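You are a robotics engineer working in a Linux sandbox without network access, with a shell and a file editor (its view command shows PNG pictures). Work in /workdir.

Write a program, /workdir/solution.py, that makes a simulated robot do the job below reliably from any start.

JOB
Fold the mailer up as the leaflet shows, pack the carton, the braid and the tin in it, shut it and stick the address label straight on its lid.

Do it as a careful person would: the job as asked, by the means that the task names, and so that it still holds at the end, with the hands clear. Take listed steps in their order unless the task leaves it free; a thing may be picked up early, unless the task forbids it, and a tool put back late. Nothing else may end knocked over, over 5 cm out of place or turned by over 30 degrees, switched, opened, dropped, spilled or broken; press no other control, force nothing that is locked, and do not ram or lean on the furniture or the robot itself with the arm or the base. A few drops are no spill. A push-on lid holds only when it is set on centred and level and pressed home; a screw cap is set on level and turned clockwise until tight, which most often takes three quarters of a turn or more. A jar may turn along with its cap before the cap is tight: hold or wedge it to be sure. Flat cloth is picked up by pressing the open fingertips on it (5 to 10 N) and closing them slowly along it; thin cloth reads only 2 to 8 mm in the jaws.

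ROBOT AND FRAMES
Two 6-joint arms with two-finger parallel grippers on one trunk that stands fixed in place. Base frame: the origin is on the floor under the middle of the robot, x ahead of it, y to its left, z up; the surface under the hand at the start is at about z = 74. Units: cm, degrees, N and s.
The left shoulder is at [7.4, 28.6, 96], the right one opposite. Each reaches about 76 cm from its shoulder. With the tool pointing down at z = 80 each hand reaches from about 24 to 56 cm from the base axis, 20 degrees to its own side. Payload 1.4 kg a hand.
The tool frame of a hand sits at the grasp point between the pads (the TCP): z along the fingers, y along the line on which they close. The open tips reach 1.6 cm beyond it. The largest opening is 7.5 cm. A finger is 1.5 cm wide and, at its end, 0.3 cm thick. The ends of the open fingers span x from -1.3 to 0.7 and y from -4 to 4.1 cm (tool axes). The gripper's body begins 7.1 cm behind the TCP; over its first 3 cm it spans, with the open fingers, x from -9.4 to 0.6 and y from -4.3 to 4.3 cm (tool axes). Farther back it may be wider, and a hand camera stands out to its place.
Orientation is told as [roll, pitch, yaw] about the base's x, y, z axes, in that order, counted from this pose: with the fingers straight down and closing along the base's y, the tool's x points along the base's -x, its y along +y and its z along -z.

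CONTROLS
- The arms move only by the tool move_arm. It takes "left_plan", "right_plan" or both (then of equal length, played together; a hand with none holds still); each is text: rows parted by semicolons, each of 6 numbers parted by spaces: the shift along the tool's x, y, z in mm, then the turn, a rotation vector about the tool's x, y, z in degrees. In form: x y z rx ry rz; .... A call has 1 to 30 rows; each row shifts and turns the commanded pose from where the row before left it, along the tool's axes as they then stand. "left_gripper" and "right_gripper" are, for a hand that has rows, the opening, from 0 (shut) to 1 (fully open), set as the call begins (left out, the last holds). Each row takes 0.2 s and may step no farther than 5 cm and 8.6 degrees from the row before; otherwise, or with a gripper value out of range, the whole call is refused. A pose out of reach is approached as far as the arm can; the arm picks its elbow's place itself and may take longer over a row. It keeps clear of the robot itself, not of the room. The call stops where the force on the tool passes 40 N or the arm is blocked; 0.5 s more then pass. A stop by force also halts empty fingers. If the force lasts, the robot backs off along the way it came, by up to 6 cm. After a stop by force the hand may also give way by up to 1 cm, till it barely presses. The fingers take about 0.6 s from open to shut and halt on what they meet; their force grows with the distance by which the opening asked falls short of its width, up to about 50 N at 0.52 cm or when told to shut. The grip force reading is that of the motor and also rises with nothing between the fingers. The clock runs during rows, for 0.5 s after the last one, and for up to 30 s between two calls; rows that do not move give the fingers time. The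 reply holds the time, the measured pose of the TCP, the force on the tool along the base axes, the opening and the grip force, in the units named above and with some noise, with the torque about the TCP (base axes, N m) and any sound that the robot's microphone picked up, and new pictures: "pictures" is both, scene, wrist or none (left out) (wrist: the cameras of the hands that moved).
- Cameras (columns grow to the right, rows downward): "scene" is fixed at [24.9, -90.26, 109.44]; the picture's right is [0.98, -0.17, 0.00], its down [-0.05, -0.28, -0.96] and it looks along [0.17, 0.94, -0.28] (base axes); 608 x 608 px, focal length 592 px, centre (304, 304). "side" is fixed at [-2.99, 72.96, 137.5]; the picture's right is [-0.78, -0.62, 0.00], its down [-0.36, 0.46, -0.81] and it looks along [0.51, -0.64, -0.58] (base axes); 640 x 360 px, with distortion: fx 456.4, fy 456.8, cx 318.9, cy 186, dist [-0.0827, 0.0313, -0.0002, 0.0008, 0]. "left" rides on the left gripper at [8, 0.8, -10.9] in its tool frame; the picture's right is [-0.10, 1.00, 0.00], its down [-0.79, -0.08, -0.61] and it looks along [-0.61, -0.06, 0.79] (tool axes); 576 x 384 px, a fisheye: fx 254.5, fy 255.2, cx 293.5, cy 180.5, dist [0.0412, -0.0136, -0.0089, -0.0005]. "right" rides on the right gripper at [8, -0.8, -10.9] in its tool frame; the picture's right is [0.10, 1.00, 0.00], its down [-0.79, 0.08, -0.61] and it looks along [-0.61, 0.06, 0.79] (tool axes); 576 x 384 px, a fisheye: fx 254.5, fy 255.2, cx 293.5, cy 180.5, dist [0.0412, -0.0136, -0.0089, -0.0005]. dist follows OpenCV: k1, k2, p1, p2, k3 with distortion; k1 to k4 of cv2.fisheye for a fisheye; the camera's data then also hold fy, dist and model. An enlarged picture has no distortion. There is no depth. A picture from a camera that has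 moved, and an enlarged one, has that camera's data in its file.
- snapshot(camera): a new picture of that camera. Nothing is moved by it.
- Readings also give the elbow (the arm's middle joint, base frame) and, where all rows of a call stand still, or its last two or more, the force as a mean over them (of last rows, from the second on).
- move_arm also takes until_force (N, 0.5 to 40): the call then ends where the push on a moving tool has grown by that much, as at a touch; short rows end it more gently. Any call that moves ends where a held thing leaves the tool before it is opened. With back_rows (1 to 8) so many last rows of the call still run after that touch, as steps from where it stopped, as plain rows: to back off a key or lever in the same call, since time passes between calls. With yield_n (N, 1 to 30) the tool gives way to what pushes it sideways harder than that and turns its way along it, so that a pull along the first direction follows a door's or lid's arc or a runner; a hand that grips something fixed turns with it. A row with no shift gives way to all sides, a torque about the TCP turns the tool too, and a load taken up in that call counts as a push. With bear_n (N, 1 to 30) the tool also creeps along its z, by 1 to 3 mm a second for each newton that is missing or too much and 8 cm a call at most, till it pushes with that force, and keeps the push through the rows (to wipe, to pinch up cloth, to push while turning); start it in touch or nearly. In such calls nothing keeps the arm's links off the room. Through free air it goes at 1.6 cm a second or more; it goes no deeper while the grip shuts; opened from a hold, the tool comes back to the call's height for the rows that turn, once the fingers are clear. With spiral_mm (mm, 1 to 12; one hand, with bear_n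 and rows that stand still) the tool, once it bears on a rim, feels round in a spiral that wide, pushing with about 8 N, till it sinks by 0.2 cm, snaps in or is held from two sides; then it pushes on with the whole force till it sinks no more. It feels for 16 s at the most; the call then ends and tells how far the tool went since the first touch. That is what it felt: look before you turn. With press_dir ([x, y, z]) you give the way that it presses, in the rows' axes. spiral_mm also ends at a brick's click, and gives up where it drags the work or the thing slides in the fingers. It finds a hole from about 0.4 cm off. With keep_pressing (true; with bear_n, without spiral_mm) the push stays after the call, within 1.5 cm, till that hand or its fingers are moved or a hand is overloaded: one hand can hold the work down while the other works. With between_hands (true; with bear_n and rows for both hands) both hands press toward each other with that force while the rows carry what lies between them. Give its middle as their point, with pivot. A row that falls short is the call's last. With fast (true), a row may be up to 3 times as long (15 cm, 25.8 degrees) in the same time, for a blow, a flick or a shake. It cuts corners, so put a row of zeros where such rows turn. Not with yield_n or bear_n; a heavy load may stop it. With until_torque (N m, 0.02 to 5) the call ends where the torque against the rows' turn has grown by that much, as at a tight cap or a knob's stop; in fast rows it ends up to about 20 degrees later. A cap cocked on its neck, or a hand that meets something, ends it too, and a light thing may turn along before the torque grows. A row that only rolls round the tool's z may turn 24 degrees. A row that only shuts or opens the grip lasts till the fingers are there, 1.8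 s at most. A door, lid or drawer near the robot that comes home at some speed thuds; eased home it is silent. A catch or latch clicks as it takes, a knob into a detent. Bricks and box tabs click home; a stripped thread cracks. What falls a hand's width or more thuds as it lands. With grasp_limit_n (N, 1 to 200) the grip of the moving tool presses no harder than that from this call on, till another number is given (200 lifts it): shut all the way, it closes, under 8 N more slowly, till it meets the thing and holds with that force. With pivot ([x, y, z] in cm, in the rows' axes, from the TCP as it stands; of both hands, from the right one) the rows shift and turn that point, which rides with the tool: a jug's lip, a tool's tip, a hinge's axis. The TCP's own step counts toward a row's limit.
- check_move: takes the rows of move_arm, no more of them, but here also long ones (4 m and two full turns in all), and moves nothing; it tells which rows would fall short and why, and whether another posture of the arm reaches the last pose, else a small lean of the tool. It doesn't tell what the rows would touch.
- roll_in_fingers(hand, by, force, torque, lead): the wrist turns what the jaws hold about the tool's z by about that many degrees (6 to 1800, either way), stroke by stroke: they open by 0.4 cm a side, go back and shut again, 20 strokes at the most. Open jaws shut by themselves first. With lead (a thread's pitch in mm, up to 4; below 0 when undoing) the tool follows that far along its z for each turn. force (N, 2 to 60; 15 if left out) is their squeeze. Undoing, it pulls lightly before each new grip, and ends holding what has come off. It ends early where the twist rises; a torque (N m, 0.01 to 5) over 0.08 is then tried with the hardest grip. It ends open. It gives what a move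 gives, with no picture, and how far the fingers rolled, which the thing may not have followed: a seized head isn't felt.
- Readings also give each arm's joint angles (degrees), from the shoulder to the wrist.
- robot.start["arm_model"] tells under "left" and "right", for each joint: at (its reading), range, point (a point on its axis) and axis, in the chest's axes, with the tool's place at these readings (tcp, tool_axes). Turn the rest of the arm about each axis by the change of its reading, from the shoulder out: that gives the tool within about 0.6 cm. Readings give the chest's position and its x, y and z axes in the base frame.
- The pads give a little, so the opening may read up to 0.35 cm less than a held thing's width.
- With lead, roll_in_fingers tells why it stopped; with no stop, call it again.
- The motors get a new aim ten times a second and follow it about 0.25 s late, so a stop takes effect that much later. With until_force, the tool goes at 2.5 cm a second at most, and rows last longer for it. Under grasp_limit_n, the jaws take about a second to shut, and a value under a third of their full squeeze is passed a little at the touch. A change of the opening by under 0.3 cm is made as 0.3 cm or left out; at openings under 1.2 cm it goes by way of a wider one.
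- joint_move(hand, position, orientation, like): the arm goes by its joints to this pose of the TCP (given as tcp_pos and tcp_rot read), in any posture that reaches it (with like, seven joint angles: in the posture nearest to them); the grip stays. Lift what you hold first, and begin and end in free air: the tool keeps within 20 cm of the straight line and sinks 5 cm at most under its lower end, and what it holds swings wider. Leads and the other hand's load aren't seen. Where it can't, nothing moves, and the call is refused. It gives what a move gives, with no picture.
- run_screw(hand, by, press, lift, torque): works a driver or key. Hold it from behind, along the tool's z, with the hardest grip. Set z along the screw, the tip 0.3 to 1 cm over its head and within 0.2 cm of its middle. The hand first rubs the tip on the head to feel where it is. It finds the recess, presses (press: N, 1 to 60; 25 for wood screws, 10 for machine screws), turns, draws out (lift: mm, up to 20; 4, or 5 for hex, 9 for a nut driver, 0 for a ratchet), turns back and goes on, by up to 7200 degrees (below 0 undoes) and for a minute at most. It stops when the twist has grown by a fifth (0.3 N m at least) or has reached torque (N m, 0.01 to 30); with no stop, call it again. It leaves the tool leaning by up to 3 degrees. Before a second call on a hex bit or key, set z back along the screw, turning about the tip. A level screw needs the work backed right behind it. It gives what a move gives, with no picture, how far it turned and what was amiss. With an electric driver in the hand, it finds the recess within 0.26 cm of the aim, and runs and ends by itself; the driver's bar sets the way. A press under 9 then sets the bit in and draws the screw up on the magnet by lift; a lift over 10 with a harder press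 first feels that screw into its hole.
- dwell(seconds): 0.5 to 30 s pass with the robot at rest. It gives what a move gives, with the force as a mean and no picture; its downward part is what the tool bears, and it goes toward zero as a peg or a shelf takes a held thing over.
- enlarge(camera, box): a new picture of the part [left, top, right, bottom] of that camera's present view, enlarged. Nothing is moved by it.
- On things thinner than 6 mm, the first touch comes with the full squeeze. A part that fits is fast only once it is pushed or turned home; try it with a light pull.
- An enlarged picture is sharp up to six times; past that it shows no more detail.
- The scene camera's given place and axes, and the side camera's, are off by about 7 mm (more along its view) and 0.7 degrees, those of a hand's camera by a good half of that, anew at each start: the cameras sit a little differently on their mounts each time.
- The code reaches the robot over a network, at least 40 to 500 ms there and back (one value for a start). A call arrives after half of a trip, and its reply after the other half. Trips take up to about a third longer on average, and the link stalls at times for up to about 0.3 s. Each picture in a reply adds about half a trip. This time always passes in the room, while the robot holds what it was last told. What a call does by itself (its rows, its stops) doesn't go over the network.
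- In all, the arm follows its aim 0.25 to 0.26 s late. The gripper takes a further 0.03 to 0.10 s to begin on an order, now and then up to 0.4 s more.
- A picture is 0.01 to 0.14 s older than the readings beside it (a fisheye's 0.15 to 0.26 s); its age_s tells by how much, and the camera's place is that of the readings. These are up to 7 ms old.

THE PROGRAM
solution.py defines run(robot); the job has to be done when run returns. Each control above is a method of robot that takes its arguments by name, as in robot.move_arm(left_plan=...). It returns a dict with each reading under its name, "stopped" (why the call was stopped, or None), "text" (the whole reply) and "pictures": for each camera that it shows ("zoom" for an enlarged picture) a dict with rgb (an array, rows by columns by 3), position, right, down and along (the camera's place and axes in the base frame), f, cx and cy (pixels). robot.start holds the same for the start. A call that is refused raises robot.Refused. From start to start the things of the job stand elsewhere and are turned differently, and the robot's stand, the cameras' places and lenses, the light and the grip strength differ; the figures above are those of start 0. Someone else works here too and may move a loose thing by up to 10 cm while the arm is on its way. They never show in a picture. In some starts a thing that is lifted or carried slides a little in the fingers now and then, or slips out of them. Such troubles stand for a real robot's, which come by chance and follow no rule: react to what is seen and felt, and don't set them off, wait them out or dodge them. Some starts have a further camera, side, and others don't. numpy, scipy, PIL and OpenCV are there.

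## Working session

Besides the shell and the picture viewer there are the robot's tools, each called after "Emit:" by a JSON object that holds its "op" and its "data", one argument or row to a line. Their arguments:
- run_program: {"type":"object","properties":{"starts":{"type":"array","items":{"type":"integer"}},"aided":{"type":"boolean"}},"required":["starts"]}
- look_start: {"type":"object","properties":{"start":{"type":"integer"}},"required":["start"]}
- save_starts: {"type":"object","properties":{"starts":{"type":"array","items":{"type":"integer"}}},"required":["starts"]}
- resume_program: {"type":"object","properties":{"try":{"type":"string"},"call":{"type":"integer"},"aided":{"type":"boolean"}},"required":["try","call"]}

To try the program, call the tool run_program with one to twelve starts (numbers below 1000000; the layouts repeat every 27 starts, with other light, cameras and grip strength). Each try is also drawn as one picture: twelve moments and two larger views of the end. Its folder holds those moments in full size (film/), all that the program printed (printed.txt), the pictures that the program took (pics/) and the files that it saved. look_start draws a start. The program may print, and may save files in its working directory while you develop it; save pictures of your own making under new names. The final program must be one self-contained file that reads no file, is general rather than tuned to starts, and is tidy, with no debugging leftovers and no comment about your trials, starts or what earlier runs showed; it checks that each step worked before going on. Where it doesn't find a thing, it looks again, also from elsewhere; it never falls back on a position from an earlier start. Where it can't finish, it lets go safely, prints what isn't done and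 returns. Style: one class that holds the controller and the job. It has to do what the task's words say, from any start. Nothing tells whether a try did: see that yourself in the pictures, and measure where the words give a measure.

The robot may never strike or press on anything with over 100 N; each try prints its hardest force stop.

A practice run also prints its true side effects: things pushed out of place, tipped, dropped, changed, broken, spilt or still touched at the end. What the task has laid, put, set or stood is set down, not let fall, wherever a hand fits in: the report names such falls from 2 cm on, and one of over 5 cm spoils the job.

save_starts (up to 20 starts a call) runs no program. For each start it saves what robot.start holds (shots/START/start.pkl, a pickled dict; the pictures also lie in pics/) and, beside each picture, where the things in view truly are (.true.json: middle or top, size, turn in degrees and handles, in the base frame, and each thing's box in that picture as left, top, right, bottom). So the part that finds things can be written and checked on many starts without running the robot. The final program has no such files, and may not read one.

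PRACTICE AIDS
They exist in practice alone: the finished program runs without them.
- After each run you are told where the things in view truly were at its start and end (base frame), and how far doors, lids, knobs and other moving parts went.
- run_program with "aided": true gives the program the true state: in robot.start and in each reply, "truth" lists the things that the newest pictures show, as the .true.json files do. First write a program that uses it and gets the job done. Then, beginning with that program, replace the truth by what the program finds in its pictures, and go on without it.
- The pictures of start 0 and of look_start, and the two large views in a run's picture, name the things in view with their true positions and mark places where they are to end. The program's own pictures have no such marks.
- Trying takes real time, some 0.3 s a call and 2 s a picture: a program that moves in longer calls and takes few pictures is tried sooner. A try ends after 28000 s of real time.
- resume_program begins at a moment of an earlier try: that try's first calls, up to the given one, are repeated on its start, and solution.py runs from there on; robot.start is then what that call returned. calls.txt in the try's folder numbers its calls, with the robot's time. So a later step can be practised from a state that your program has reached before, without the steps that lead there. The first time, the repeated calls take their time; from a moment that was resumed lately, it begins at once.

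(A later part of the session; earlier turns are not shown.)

```bash
cd /workdir; wc -l src/*; cat final.sh b.sh sm2.sh stages1.txt
```

```text
  552 src/0_head.py
  394 src/1_core.py
  120 src/2_drag.py
  288 src/3_fold.py
  146 src/4_pack.py
  113 src/5_lid.py
  132 src/6_label.py
   47 src/7_job.py
    4 src/9_tail.py
 1796 total
#!/bin/bash
# builds the self-contained program (no dev calls) -> solution.py
cd /workdir; cat src/[0-9]_*.py | grep -vE '^\s*self\.(peek|zoom|zoomb|zoomh|log)\(.*\)$' > solution.py
python3 -c "import solution"; grep -nE 'self\.(peek|zoom|log)' solution.py; python3 -m pyflakes solution.py 2>/dev/null; wc -l solution.py
#!/bin/bash
# ./b.sh "stage; stage(args)"  -> dev solution.py
cd /workdir; cat src/[0-8]_*.py devh.py exp.py > solution.py
python3 - "$1" >> solution.py <<'P'
import sys
print('def run(robot): stages(robot,%r)'%[('job.'+s.strip() if '(' in s else s.strip()) for s in sys.argv[1].split(';')])
P
python3 -c "import solution"
#!/bin/bash
# shorter summary: stages without notes are dropped
python3 /workdir/sm.py "$@" | sed -E 's/ (stand_front|raise_back|roll_[rl]|set_box_aside|wings)@[0-9]+ / /g; s/ (roll_[rl])@[0-9]+ / /g; s/\/0//g; s/,things \[[^]]*\] \[[^]]*\]//; s/(back_ear|front_ear)_([lr])@[0-9]+/\2/g; s/look_around@0://; s/tuck([0-9]+),tuck[0-9]+/t\1/g'
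look_around; square_up; crease_back_ear('right'); crease_back_ear('left'); stand_front_wall; crease_front_ear('left'); crease_front_ear('right'); raise_back_wall; roll_side('right'); lock_side('right'); change_hands; roll_side('left'); lock_side('left'); set_box_aside; pack; crease_wings; fold_tuck; shut_lid; stick_label
```

```bash
cd /workdir; cat src/0_head.py src/1_core.py
```

```text
"""Folds a roll-end mailer, packs three things in it, shuts it and labels it.

Units are cm, degrees and N. Most poses are given in the mailer's frame: u to the right along
its length, v toward the lid, z up from the table.
"""
import re

import cv2
import numpy as np
from scipy import ndimage
from scipy.optimize import least_squares
from scipy.spatial.transform import Rotation

HANDS = ('left', 'right')
SIDE = {'left': -1, 'right': 1}
OTHER = {'left': 'right', 'right': 'left'}
U, V, Z = np.eye(3)
TABLE = 74.0
CARD = 0.3

# The arms: the joints that move, their stiffness (N m/rad), and what is expected of their
# errors (six joint offsets, the camera mount's shift and turn, the sag of four joints).
JOINTS = [0, 1, 3, 4, 5, 6]
STIFFNESS = np.array([200, 250, 200, 18, 14, 12.])
USUAL_ERRORS = np.r_[np.zeros(12), .05, .18, .38, .45]
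ERROR_SPREAD = np.r_[[1.3] * 6, [.35] * 6, .02, .04, .1, .1]
OPENING = 7.5
TIP = 1.6
# Balls (tool x, y, z and radius) that stand for the hand behind its fingers, and the robot's own beam.
HAND_BALLS = np.array([(8.5, 0, -12, 2.4), (-4.4, 0, -12, 3), (-4.4, 0, -17, 3.2)]
                      + [(x, y, -7.5, 1.6) for x in (-8.4, -.3) for y in (-3.2, 3.2)])
BEAM = np.array([0, 0, 85.75]), np.array([15.5, 60, 3.75])
# Edges of an open finger as its camera sees them: two ends, the way out, points along it.
FINGER_EDGES = [((-1.01, 3.75, 1), (-3.2, 3.75, -2.2), (0, -1, 0), 10),
                ((.7, 4, 1.2), (.7, 4.375, -.9), (0, 1, 0), 7),
                ((.7, 4.648, -1.8), (.7, 5.77, -4.5), (0, 1, 0), 7),
                ((.7, 3.85, 1.33), (.7, 3.95, 1.33), (0, 0, 1), 3)]

# The mailer's creases and its height when folded.
WALL, EAR, OUTER, LID, WING, TUCK = 5.15, 9.0, 9.33, 12.41, 8.19, 22.33
HEIGHT = 7.46

# The label's size, how far from its end it is pinched, and the height at which the feeder holds it out.
LABEL = np.array([6, 8.5])
LABEL_GRIP = 1.3
LABEL_AT = 2.6
FEEDER = 7.5

# The goods: the coloured part's width, its length on top and the length that shows at its foot;
# mixes of red, green and blue that are high on it, and how high at least.
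GOODS = {'carton': (np.array([4.8, 7.5, 7.5]), [(-1, 2, -1)], .085),
         'braid': (np.array([4.8, 6.2, 4.2]), [(1, 0, -1), (0, 2, -2)], .1),
         'tin': (np.array([5.1, 5.1, 5.1]), [(1, -2, 1)], .12)}
LENGTH = {'carton': 7.5, 'braid': 8.5, 'tin': 5.1}
THICK = 1.6
TRAY = .4


def cutting_pattern():
    """Each panel's parent, a point on its crease, the crease's axis and its outline when flat."""
    def whole(half):
        return half + [(-u, v) for u, v in half[::-1]]

    ear = [(9, 5.45), (13.4, 5.45), (13.65, 5.7), (13.65, 10.7), (11, 12.15), (9, 12.2)]
    panels = {
        'base': (None, (0, 0), U, whole([(9.33, -5.15), (9.33, 5.15)])),
        'front': ('base', (0, -WALL), -U, whole([(9, -5.15), (9, -12.4), (1.1, -12.4), (.95, -11.85),
                                                 (.4, -11.42)])),
        'back': ('base', (0, WALL), U, whole([(9, 5.15), (9, 12.41)])),
        'lid': ('back', (0, LID), U, whole([(8.19, 12.41), (8.19, 22.33)])),
        'tuck': ('lid', (0, TUCK), U, whole([(7.7, 22.33), (7.7, 27), (7.45, 28), (6.7, 28.75), (5.7, 29)]))}
    for hand, g in SIDE.items():
        for name, parent, crease, outline in (
                ('front ear', 'front', EAR, [(u, -v) for u, v in ear]),
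                ('back ear', 'back', EAR, ear),
                ('outer', 'base', OUTER, [(9.33, -5.3), (16.64, -5.3), (16.64, 5.3), (9.33, 5.3)]),
                ('top', f'{hand} outer', 16.64, [(16.64, -4.9), (17.3, -4.9), (17.3, 4.9), (16.64, 4.9)]),
                ('inner', f'{hand} top', 17.3, [(17.3, -4.9), (24.3, -4.65), (24.3, -.9), (24.6, -.8),
                                                (24.6, .8), (24.3, .9), (24.3, 4.65), (17.3, 4.9)]),
                ('wing', 'lid', WING, [(8.19, 12.6), (9.6, 12.85), (11, 13.5), (12.7, 14.9), (14.45, 16.8),
                                       (14.45, 19.5), (8.19, 21.5)])):
            panels[f'{hand} {name}'] = (parent, (g * crease, 0), -g * V, [(g * u, v) for u, v in outline])
    return panels


PANELS = cutting_pattern()


# ---------------------------------------------------------------- geometry

def unit(a):
    a = np.asarray(a, float)
    return a / np.linalg.norm(a, axis=-1, keepdims=True)


def spin(vector):
    """The rotation matrix of a rotation vector in degrees."""
    return cv2.Rodrigues(np.radians(np.asarray(vector, float)))[0]


def spin_of(matrix):
    return Rotation.from_matrix(matrix).as_rotvec(degrees=True)


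def cos(angle):
    return np.cos(np.radians(angle))


def sin(angle):
    return np.sin(np.radians(angle))


def frame_of(place):
    """Origin and axes of a frame that lies on the table at (x, y, yaw)."""
    return np.array([place[0], place[1], TABLE]), spin(Z * place[2])


def pose(point, axes, part=(0, 0, TIP), push=(0, 0, 0)):
    """The TCP's place, axes and wrench that put a part of the tool at a point, pushing there."""
    arm = axes @ np.asarray(part, float)
    return np.asarray(point, float) - arm, axes, np.r_[push, np.cross(arm, push)]


def across(hand, tilt=0, pitch=0):
    """Tool axes with the jaws closing along u, the wrist leaning to its own side and to the robot."""
    return spin(V * SIDE[hand] * tilt) @ spin(U * pitch) @ np.array([[0, -1, 0], [-1, 0, 0], [0, 0, -1.]])


def along(hand, tilt=0, pitch=0):
    """The same with the jaws closing along v and the camera on the hand's own side."""
    g = SIDE[hand]
    return spin(U * pitch) @ spin(V * g * tilt) @ np.diag([g, -g, -1.])


def edgewise(turn, tilt, side):
    """Tool axes with one jaw over the other, pointing along v but turned aside and tilted down."""
    return spin(-U * tilt) @ spin(Z * turn) @ np.array([side * U, -side * Z, V]).T


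def tip_for(pitch):
    """The corner of the shut fingertips that is lowest when the hand is pitched back."""
    return np.array([.7 * np.clip(pitch / 5, 0, 1), 0, TIP])


def arc(crease, out, upright, gap, corner=0):
    """Gives poses in which the outer finger's pad works on a flap, at an angle and a radius from its crease.

    The flap lies along `out`; `upright` are the tool's axes with the jaws closing that way.
    """
    crease, out = np.asarray(crease, float), np.asarray(out, float)

    def at(angle, radius, tilt, inward=0, onward=0, down=0, up=0, gap=gap):
        ray, ahead = out * cos(angle) + Z * sin(angle), Z * cos(angle) - out * sin(angle)
        return pose(crease + radius * ray + up * Z, spin(np.cross(Z, out) * tilt) @ upright,
                    (corner, np.sign(upright[:, 1] @ out) * gap / 2, TIP), onward * ahead - inward * ray - down * Z)
    return at


def lifted(target, shift):
    return target[0] + shift, target[1], np.zeros(6)


def panel_frames(angles):
    """Rotation and shift of every panel from where it lies flat, given the creases' angles."""
    frames = {None: (np.eye(3), Z * CARD / 2)}
    for name, (parent, crease, axis, _) in PANELS.items():
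        fold, crease = spin(axis * angles.get(name, 0)), np.r_[crease, 0]
        turn, shift = frames[parent]
        frames[name] = turn @ fold, shift + turn @ (crease - fold @ crease)
    return frames


def rim(outline, step=.5):
    """Points round an outline, each with a second one ahead of it and a third outside it."""
    corners = np.c_[outline, np.zeros(len(outline))]
    sense = np.sign(np.cross(corners, np.roll(corners, -1, 0))[:, 2].sum())
    points = []
    for a, b in zip(corners, np.roll(corners, -1, 0)):
        count, ahead = max(1, int(np.linalg.norm(b - a) / step)), unit(b - a) * .05
        for p in a + np.outer((np.arange(count) + .5) / count, b - a):
            points.append((p, p + ahead, p + sense * np.cross(ahead, Z)))
    return np.array(points)


RIMS = {name: rim(panel[3]) for name, panel in PANELS.items()}
BLANK = np.concatenate(list(RIMS.values()))[::4, 0, :2] @ [1, 1j]


def mailer_rims(place, angles):
    origin, axes = frame_of(place)
    frames = panel_frames(angles)
    return {name: (points @ frames[name][0].T + frames[name][1]) @ axes.T + origin
            for name, points in RIMS.items()}


# ---------------------------------------------------------------- pictures

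def project(view, points):
    x, y, z = np.moveaxis((points - view['position']) @ view['axes'].T, -1, 0)
    if view.get('model') == 'fisheye':
        radius = np.hypot(x, y) + 1e-9
        angle = np.arctan2(radius, z)
        scale = angle * np.polyval(np.r_[view['dist'][::-1], 1], np.minimum(angle, 1.4) ** 2) / radius
    else:
        scale = 1 / np.maximum(z, 1e-3)
    return np.stack([x * scale * view['f'] + view['cx'], y * scale * view.get('fy', view['f']) + view['cy']], -1)


def sample(image, pixels, outside=np.nan):
    flat = np.clip(pixels, -9, 9999).astype(np.float32).reshape(pixels.shape[0], -1, 2)
    values = cv2.remap(image, flat[..., 0], flat[..., 1], cv2.INTER_LINEAR, borderValue=[outside] * 3)
    return values.reshape(pixels.shape[:-1] + image.shape[2:])


def make_view(picture):
    """A picture with its camera's axes as a matrix, its brightness and its likeness to brown card."""
    rgb = cv2.GaussianBlur(picture['rgb'].astype(np.float32), (0, 0), .7)
    return dict(picture, rgb=rgb, position=np.array(picture['position'], float),
                axes=np.array([picture[k] for k in ('right', 'down', 'along')], float),
                light=rgb.mean(-1), brown=(rgb[..., 0] - rgb[..., 2]) / (rgb.sum(-1) + 60))


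def nudged(view, change):
    """The view with its camera shifted and turned."""
    return dict(view, position=view['position'] + change[:3], axes=view['axes'] @ spin(change[3:6]).T)


def cover(view, rims):
    """The pixels that the panels cover."""
    mask = np.zeros(view['light'].shape, np.uint8)
    for points in rims.values():
        if ((points[:, 0] - view['position']) @ view['axes'][2]).max() > 0:
            outline = np.round(np.clip(project(view, points[:, 0]), -2000, 2000) * 8).astype(np.int32)
            cv2.fillPoly(mask, [outline], 1, cv2.LINE_8, 3)
    return mask.astype(np.float32)


def edge_pixels(view, points):
    """Where rim points fall in a picture, and the way out of the rim there."""
    pixel, ahead, out = np.moveaxis(project(view, points), 1, 0)
    normal = unit(ahead - pixel + 1e-9)[:, ::-1] * [1, -1]
    return pixel, normal * np.sign(((out - pixel) * normal).sum(1))[:, None]


def against_table(view, rims):
    """Tells for all rim points whether they show against the background rather than against card."""
    pixel, normal = edge_pixels(view, np.concatenate(list(rims.values())))
    beyond = pixel[:, None] + np.array([2.5, 4, 6])[:, None] * normal[:, None]
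    return sample(cover(view, rims), beyond, 1).max(1) < .3


def find_edges(view, field, points, reach, least):
    """Looks across each rim point for the steepest drop of a field, where nothing dark hides it."""
    pixel, normal = edge_pixels(view, points)
    steps = np.arange(-reach - 4, reach + 4.01, .5)
    line = pixel[:, None] + steps[:, None] * normal[:, None]
    values, light = sample(field, line), sample(view['light'], line)
    drop = np.nan_to_num(ndimage.correlate1d(values, np.r_[np.ones(4), 0, -np.ones(4)] / 4, axis=1))
    drop[:, 8:-8] *= light[:, 16:] > .5 * light[:, :-16]
    best = 8 + np.argmax((drop * (1 - .3 * (steps / (reach + 1)) ** 2))[:, 8:-8], 1)
    a, b, c = (drop[np.arange(len(best)), best + k] for k in (-1, 0, 1))
    distance = steps[best] + .5 * np.clip(.5 * (a - c) / (a - 2 * b + c - 1e-9), -1, 1)
    return pixel + distance[:, None] * normal, normal, b > least


def fit_edges(model, fields, spread, reaches, least, wanted=None):
    """Fits the numbers x so that the rims of model(x), a list of (view, rim points), lie on edges.

    Returns x, how well it is known (its information matrix) and which rim points met an edge.
    """
    spread = np.asarray(spread, float)
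    x = np.zeros(len(spread))
    for reach in reaches:
        found = [find_edges(view, field, points, reach, least) for (view, points), field in zip(model(x), fields)]
        pixel, normal, seen = (np.concatenate(part) for part in zip(*found))
        if wanted:
            seen &= wanted(x)

        def misfit(x):
            now = np.concatenate([project(view, points[:, 0]) for view, points in model(x)])
            return ((now - pixel) * normal).sum(1)[seen]

        scatter = max(.5, reach / 5)
        slope = np.array([(misfit(x + e) - misfit(x)) * 1e3 for e in np.eye(len(x)) / 1e3]).T
        for _ in range(4):
            off = misfit(x)
            weighted = slope.T / (scatter ** 2 + off ** 2)
            known = weighted @ slope + np.diag(spread ** -2)
            x = x - np.linalg.solve(known, weighted @ off + x / spread ** 2)
    seen[seen] = np.abs(misfit(x)) < 1.3
    return x, known, seen


def camera_from_blank(view, place):
    """Corrects a view's camera so that it shows the flat blank at the given place; also tells how well that fits."""
    rims = mailer_rims(place, {})
    points = np.concatenate(list(rims.values())) + Z * CARD / 2
    clear = cv2.erode(view['light'], np.ones((7, 7))) > .4 * np.percentile(view['light'], 85)
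    clear &= ~(own_hand(view) | off_table(view))
    change, known, seen = fit_edges(lambda x: [(nudged(view, x), points)], [view['brown']], [1] * 3 + [3.5] * 3,
                                    (30, 30, 20, 12, 8, 4, 3), .05, lambda x: against_table(nudged(view, x), rims))
    view = nudged(view, change)
    visible = against_table(view, rims) & (sample(np.float32(clear), project(view, points[:, :1]), 0)[:, 0] > .5)
    return view, known, seen.sum(), (seen & visible).sum() / max(1, visible.sum())


def top_view(view, field, origin, shape, step, height=0):
    """A field as seen from straight above; rows go along the base's x, columns along its y."""
    x, y = np.indices(shape) * step
    return sample(field, project(view, np.stack([x + origin[0], y + origin[1], 0 * x + TABLE + height], -1)))


def blank_seen_at(view):
    """The place (x, y, yaw) at which the flat blank best matches one picture."""
    origin, shape = (-10, -70), (110, 141)
    brown, light = (top_view(view, view[k], origin, shape, 1) for k in ('brown', 'light'))
    bright = light > .4 * np.percentile(view['light'], 85)
    middle = brown[25:75, 35:105][bright[25:75, 35:105]]
    grey, card = np.percentile(middle, [15, 90])
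    evidence = np.where(bright, np.clip((brown - grey) / (card - grey) * 2 - 1, -1, 1), 0).astype(np.float32)
    best = -np.inf, None
    for yaw in range(-180, 180, 3):
        shadow = np.zeros((69, 69), np.uint8)
        for panel in PANELS.values():
            outline = np.array(panel[3]) @ spin(Z * yaw)[:2, :2].T + 34
            cv2.fillPoly(shadow, [np.round(outline[:, ::-1] * 8).astype(np.int32)], 1, cv2.LINE_8, 3)
        template = 2 * shadow.astype(np.float32) - cv2.dilate(shadow, np.ones((7, 7)))
        _, score, _, (column, row) = cv2.minMaxLoc(cv2.matchTemplate(evidence, template, cv2.TM_CCORR))
< truncated lines 329-685 >
...point, spin(lean * tilt) @ axes)], [*range(0, 61, 5), -10, -20], place)
        return pose(point, spin(lean * tilt) @ axes)

    def aside(self, hand, u=14, v=-3, z=16, place=None):
        """A pose beside the box from which the hand's camera sees it."""
        return self.hover(hand, (SIDE[hand] * u, v, z), across(hand, 0, 12), place)

    def command_for(self, hand, target, joints):
        """The pose to ask for so that the soft arm gets to the target and pushes as it says."""
        tcp, tool, wrench = target
        joints, miss = self.inverse(hand, tcp, tool, joints)
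        if miss > .5:
            raise Trouble(f'a pose is out of the {hand} hand\'s reach')
        _, _, axes, points = self.forward(hand, joints)
        push = (np.cross(axes, tcp - points) @ wrench[:3] + axes @ wrench[3:]) / 100
        sag = self.deflection(self.errors[hand], self.weight_on(hand, joints) - push)
        return self.forward(hand, joints - sag + np.degrees(push / STIFFNESS))[:2], joints

    def drive(self, ways, grip=None, step=3.0, hold=0, **options):
        """Moves the hands through poses of the base frame, in rows no longer than step."""
        rows = {hand: [] for hand in ways}
        last = {hand: self.aim[hand] for hand in ways}
        for k in range(max(map(len, ways.values()))):
            goal = {hand: way[min(k, len(way) - 1)] for hand, way in ways.items()}
            change = {hand: (goal[hand][0] - a[0], spin_of(a[1].T @ goal[hand][1]), goal[hand][2] - a[2])
                      for hand, a in last.items()}
            count = max(int(np.ceil(max(np.linalg.norm(shift) / step, np.linalg.norm(turn) / min(7.5, 4 * step),
                                        np.linalg.norm(push[:3]) / 3, .5) - 1e-6))
                        for shift, turn, push in change.values())
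            for hand, (shift, turn, push) in change.items():
                a = last[hand]
                rows[hand] += [(a[0] + shift * t, a[1] @ spin(turn * t), a[2] + push * t)
                               for t in np.arange(1, count + 1) / count]
            last = goal
        for hand in ways:
            rows[hand] += rows[hand][-1:] * hold
        grips = {f'{hand}_gripper': gap / OPENING for hand, gap in (grip or {}).items()}
        while any(rows.values()):
            plans = {hand: self.plan(hand, way[:30]) for hand, way in rows.items()}
            self.listen(self.robot.move_arm(**{f'{hand}_plan': plan[0] for hand, plan in plans.items()}, **grips, **options))
            for hand, plan in plans.items():
                self.command[hand], self.aim[hand] = plan[1], rows[hand][:30][-1]
            stop, done = self.reply['stopped'] or 'out of reach' * ('short' in self.reply['text']), 30
            if stop:
                count = max(map(len, rows.values()))
                rows = {hand: rows.get(hand, [self.aim[hand]] * count) for hand in HANDS}
                for hand in HANDS if self.reply['stopped'] else ways:
                    self.command[hand], self.aim[hand] = self.reading(hand), self.where(hand)
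                    self.doubts[hand] = [.25, .33, .5, 1]
                if 'left the tool' not in stop:
                    raise Blocked(f'a move was cut short: {stop}')
                if self.carrying:
                    raise Trouble(f'the {self.carrying} slipped out of the fingers')
                done = min(int(re.search(r'\d+', stop)[0]), count - 3)
            rows = {hand: way[max(0, done):] for hand, way in rows.items()}
        for hand in ways:
            if self.doubts[hand] and self.in_free_air(hand):
                self.settle(hand, self.doubts[hand].pop())

    def plan(self, hand, rows):
        """The text that takes one hand through these poses, and the pose that it is then asked to keep."""
        joints, steps, (asked, axes) = self.joints(hand), [], self.command[hand]
        for row in rows:
            (tcp, tool), joints = self.command_for(hand, row, joints)
            shift, turn = (tcp - asked) @ axes, spin_of(axes.T @ tool)
            share = 1 / max(1, np.linalg.norm(shift) / 4.9, np.linalg.norm(turn) / 8.5)
            steps.append(' '.join(f'{x * share:.3f}' for x in [*shift * 10, *turn]))
            asked, axes = asked + axes @ shift * share, axes @ spin(turn * share)
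        return ';'.join(steps), (asked, axes)

    def listen(self, reply):
        self.reply = reply
        self.clicks += str(reply.get('heard', '')).count('click')

    def move(self, ways, grip=None, place=None, **options):
        """Moves the hands through poses of the mailer's frame, or of the frame at another place."""
        self.drive({hand: [self.to_base(target, place) for target in way] for hand, way in ways.items()}, grip, **options)

    def swing(self, hand, target, place=None):
        """Poses of the base frame by which the joints turn evenly to a target, the tool not sinking on the way."""
        start, goal = self.aim[hand], self.to_base(target, place)
        first, last = self.inverse(hand, *start[:2], self.joints(hand))[0], self.inverse(hand, *goal[:2])[0]
        way = []
        for share in np.linspace(0, 1, 3 + int(np.abs(last - first).max() / 15))[1:-1]:
            tcp, tool = self.forward(hand, first + (last - first) * share)[:2]
            way.append((tcp + Z * max(0, min(start[0][2], goal[0][2]) - tcp[2]), tool, np.zeros(6)))
        return way + [goal]

    def go(self, hand, *way, grip=None, **options):
        self.move({hand: way}, None if grip is None else {hand: grip}, **options)

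    def press(self, hand, at, force, up=.6):
        """Feels its way down onto something and bears on it, at(height, push) being the pose; gives both."""
        push = 0
        for _ in range(10):
            self.go(hand, at(up, push), step=.5)
            felt = self.reply[f'{hand}_force'][2]
            if push and (abs(felt - force) < 4 or felt < force and up <= -1.2):
                break
            if push or felt > 6 or up < -.4:
                up, push = max(-1.2, up + (felt - 2 - 1.4 * push) / 24), (force - 2) / 1.4
            else:
                up -= .3
        return up, push

    def pin(self, hand, u, v, tilt=25, force=21, above=9):
        """Holds the card down on the table with one hand's shut fingertips."""
        def at(up, force=0):
            return leaning(pitch, up, force)

        def leaning(pitch, up, force=0):
            return pose((u, v, CARD + up), across(hand, tilt, pitch), tip_for(pitch), -force * Z)

        pitch = self.least_pitch(hand, lambda p: [leaning(p, 0), leaning(p, 9)], range(0, 33, 8))
        self.go(hand, at(above), at(1), grip=0)
        up, push = self.press(hand, at, force, -.45)
        self.pinned = hand, np.array([u, v, CARD + up]), across(hand, tilt, pitch), tip_for(pitch), -push * Z

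    def unpin(self, up=9):
        hand, point, axes, part, _ = self.pinned
        self.go(hand, pose(point + .2 * Z, axes, part), pose(point + up * Z, axes, part))
        self.pinned = None

    def work(self, hand, *way, grip=None, **options):
        """Moves one hand while the pinning hand takes up its sideways push."""
        holder, point, axes, part, push = self.pinned
        bracing = [pose(point, axes, part, push - target[2][:3] * [.7, .7, 0]) for target in way]
        self.move({hand: way, holder: bracing}, None if grip is None else {hand: grip}, **options)

    def in_free_air(self, hand):
        tcp, _, wrench = self.aim[hand]
        return (tcp[2] > TABLE + 10 and not wrench.any() and np.linalg.norm(self.reply[f'{hand}_force']) < 9
                and (self.gap(hand) < .02 or self.reply[f'{hand}_grasp_force'] < 3))

    def settle(self, hand, share=.3):
        """Draws the remembered command toward the reading, so that no offset stays after a stop or builds up."""
        (tcp, tool), (now, now_tool) = self.command[hand], self.reading(hand)
        self.command[hand] = tcp + share * (now - tcp), tool @ spin(share * spin_of(tool.T @ now_tool))

    def gap(self, hand):
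        return self.reply[f'{hand}_finger_gap']

    # ------------------------------------------------------------ cameras

    def raw_view(self, hand):
        picture, joints = self.robot.snapshot(camera=hand)['pictures'][hand], self.joints(hand)
        return dict(make_view(picture), hand=hand, tool=self.reading(hand), joints=joints,
                    torques=self.weight_on(hand, joints), gap=self.reply[f'{hand}_finger_gap'])

    def corrected(self, view, errors=None):
        """The view with its camera where it truly was."""
        errors = self.errors[view['hand']] if errors is None else errors
        tcp, tool = self.forward(view['hand'], view['joints'] + self.deflection(errors, view['torques']))[:2]
        read, read_tool = view['tool']
        return dict(view, tool=(tcp, tool), position=tcp + tool @ ((view['position'] - read) @ read_tool + errors[6:9]),
                    axes=view['axes'] @ read_tool @ spin(errors[9:12]).T @ tool.T)

    def informed(self, raw):
        """The corrected view, with what is known of the table."""
        return dict(self.corrected(raw), browns=self.browns.get(raw['hand']), edge=self.edge)

    def view(self, hand):
        return self.informed(self.raw_view(hand))

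    def locate(self, views, creases=()):
        """Fits the mailer's place and the named creases to its outline."""
        def state(x):
            return self.place + x[:3], {**self.angles, **{name: self.angles.get(name, 0) + change
                                                          for name, change in zip(creases, x[3:])}}

        def model(x):
            points = np.concatenate(list(mailer_rims(*state(x)).values()))
            return [(view, points + Z * CARD / 2) for view in views]

        def wanted(x):
            return np.concatenate([against_table(view, mailer_rims(*state(x))) for view in views])

        self.believe(*state(fit_edges(model, [view['brown'] for view in views], [1, 1, 3] + [10] * len(creases),
                                      (20, 12, 8, 4, 3), .05, wanted)[0]))

    def believe(self, place, angles):
        """Takes the mailer to be at this place, without moving the hand that holds it."""
        holding = self.holding and self.to_base(self.holding[1])
        self.place, self.angles = place, angles
        self.holding = self.holding and (self.holding[0], self.to_mailer(holding))

    def find_mailer(self, views, creases=()):
        """Fits the mailer to the pictures, searching more widely if it is not about where it was left."""
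        evidence, before = [card_evidence(view) for view in views], (self.place, self.angles)
        for enough in (.75, .6):
            self.locate(views, creases)
            match = agreement(views, evidence, self.place, self.angles)
            self.log('== agree %.2f' % match)
            if match > enough:
                return
            self.believe(likeliest_place(views, evidence, *before), before[1])
        raise Trouble('the mailer does not look as it should')

    def look(self, hands=HANDS, creases=()):
        """Takes pictures and finds the mailer in them."""
        views = [self.view(hand) for hand in hands]
        self.find_mailer(views, creases)
        return views

    def calibrate(self, sightings):
        """Fits the arms' errors and the blank's places to groups of pictures of the flat blank."""
        def misfit(x):
            errors = dict(zip(HANDS, x[:32].reshape(2, 16)))
            parts = [(errors[hand] - USUAL_ERRORS) / ERROR_SPREAD for hand in HANDS]
            parts += [weight @ (errors[hand][6:12] - mount) for hand, mount, weight in self.mounts]
            for group, place in zip(sightings, x[32:].reshape(-1, 3)):
                origin, axes = frame_of(place)
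                for raw, position, camera, weight in group['views']:
                    view = self.corrected(raw, errors[raw['hand']])
                    parts.append(weight @ np.r_[(view['position'] - origin) @ axes - position,
                                                spin_of((view['axes'] @ axes).T @ camera)])
            return np.concatenate(parts)

        first = np.concatenate([self.errors[hand] for hand in HANDS] + [group['place'] for group in sightings])
        fit = least_squares(misfit, first, max_nfev=6)
        newest = fit.fun[-6 * len(sightings[-1]['views']):]
        return fit.x, np.sqrt(np.mean(newest ** 2))

    def survey(self, stations):
        """Looks at the flat blank from several stations, which calibrates the arms and finds the blank."""
        for shift in ((0, 0, 0), (2, 0, 3), (0, 0, 6)):
            group, views = {'views': []}, []
            for station in stations:
                self.drive({hand: [lifted(station[hand], shift)] for hand in HANDS}, {hand: OPENING for hand in HANDS}, step=4)
                for hand in HANDS:
                    self.settle(hand)
                    raw = self.raw_view(hand)
                    mount, known, share = mount_from_fingers(raw)
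                    if share > .7:
                        spread = np.linalg.inv(known) + np.diag([.06] * 3 + [.1] * 3) ** 2
                        self.mounts.append((hand, mount, np.linalg.cholesky(np.linalg.inv(spread)).T))
                    view = self.informed(raw)
                    place = blank_seen_at(view)
                    view, known, count, share = camera_from_blank(view, place)
                    self.log('   view', hand, count, round(share, 2))
                    if count < 80 or share < .68:
                        continue
                    origin, axes = frame_of(place)
                    both = np.kron(np.eye(2), axes)
                    spread = 2 * both.T @ np.linalg.inv(known) @ both + np.diag([.07] * 3 + [.12] * 3) ** 2
                    numbers = {key: raw[key] for key in ('hand', 'tool', 'joints', 'torques', 'position', 'axes')}
                    group['views'].append((numbers, (view['position'] - origin) @ axes, view['axes'] @ axes,
                                           np.linalg.cholesky(np.linalg.inv(spread)).T))
                    group['place'] = place
                    views.append(raw)
                    inside = cv2.erode(cover(view, mailer_rims(place, {})), np.ones((7, 7))) > own_hand(raw)
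                    red, green, blue = table_colour(view, place)
                    self.browns[hand] = (red - blue) / (red + green + blue + 60), np.median(view['brown'][inside])
            if {view['hand'] for view in views} != set(HANDS):
                continue
            x, misfit = self.calibrate(self.sightings + [group])
            if misfit < 2.5:
                self.errors, self.place = dict(zip(HANDS, x[:32].reshape(2, 16))), x[-3:]
                self.sightings.append(dict(group, place=self.place))
                self.aim = {hand: self.where(hand) for hand in HANDS}
                return [self.informed(view) for view in views]
        raise Trouble('the flat mailer was not found')
```

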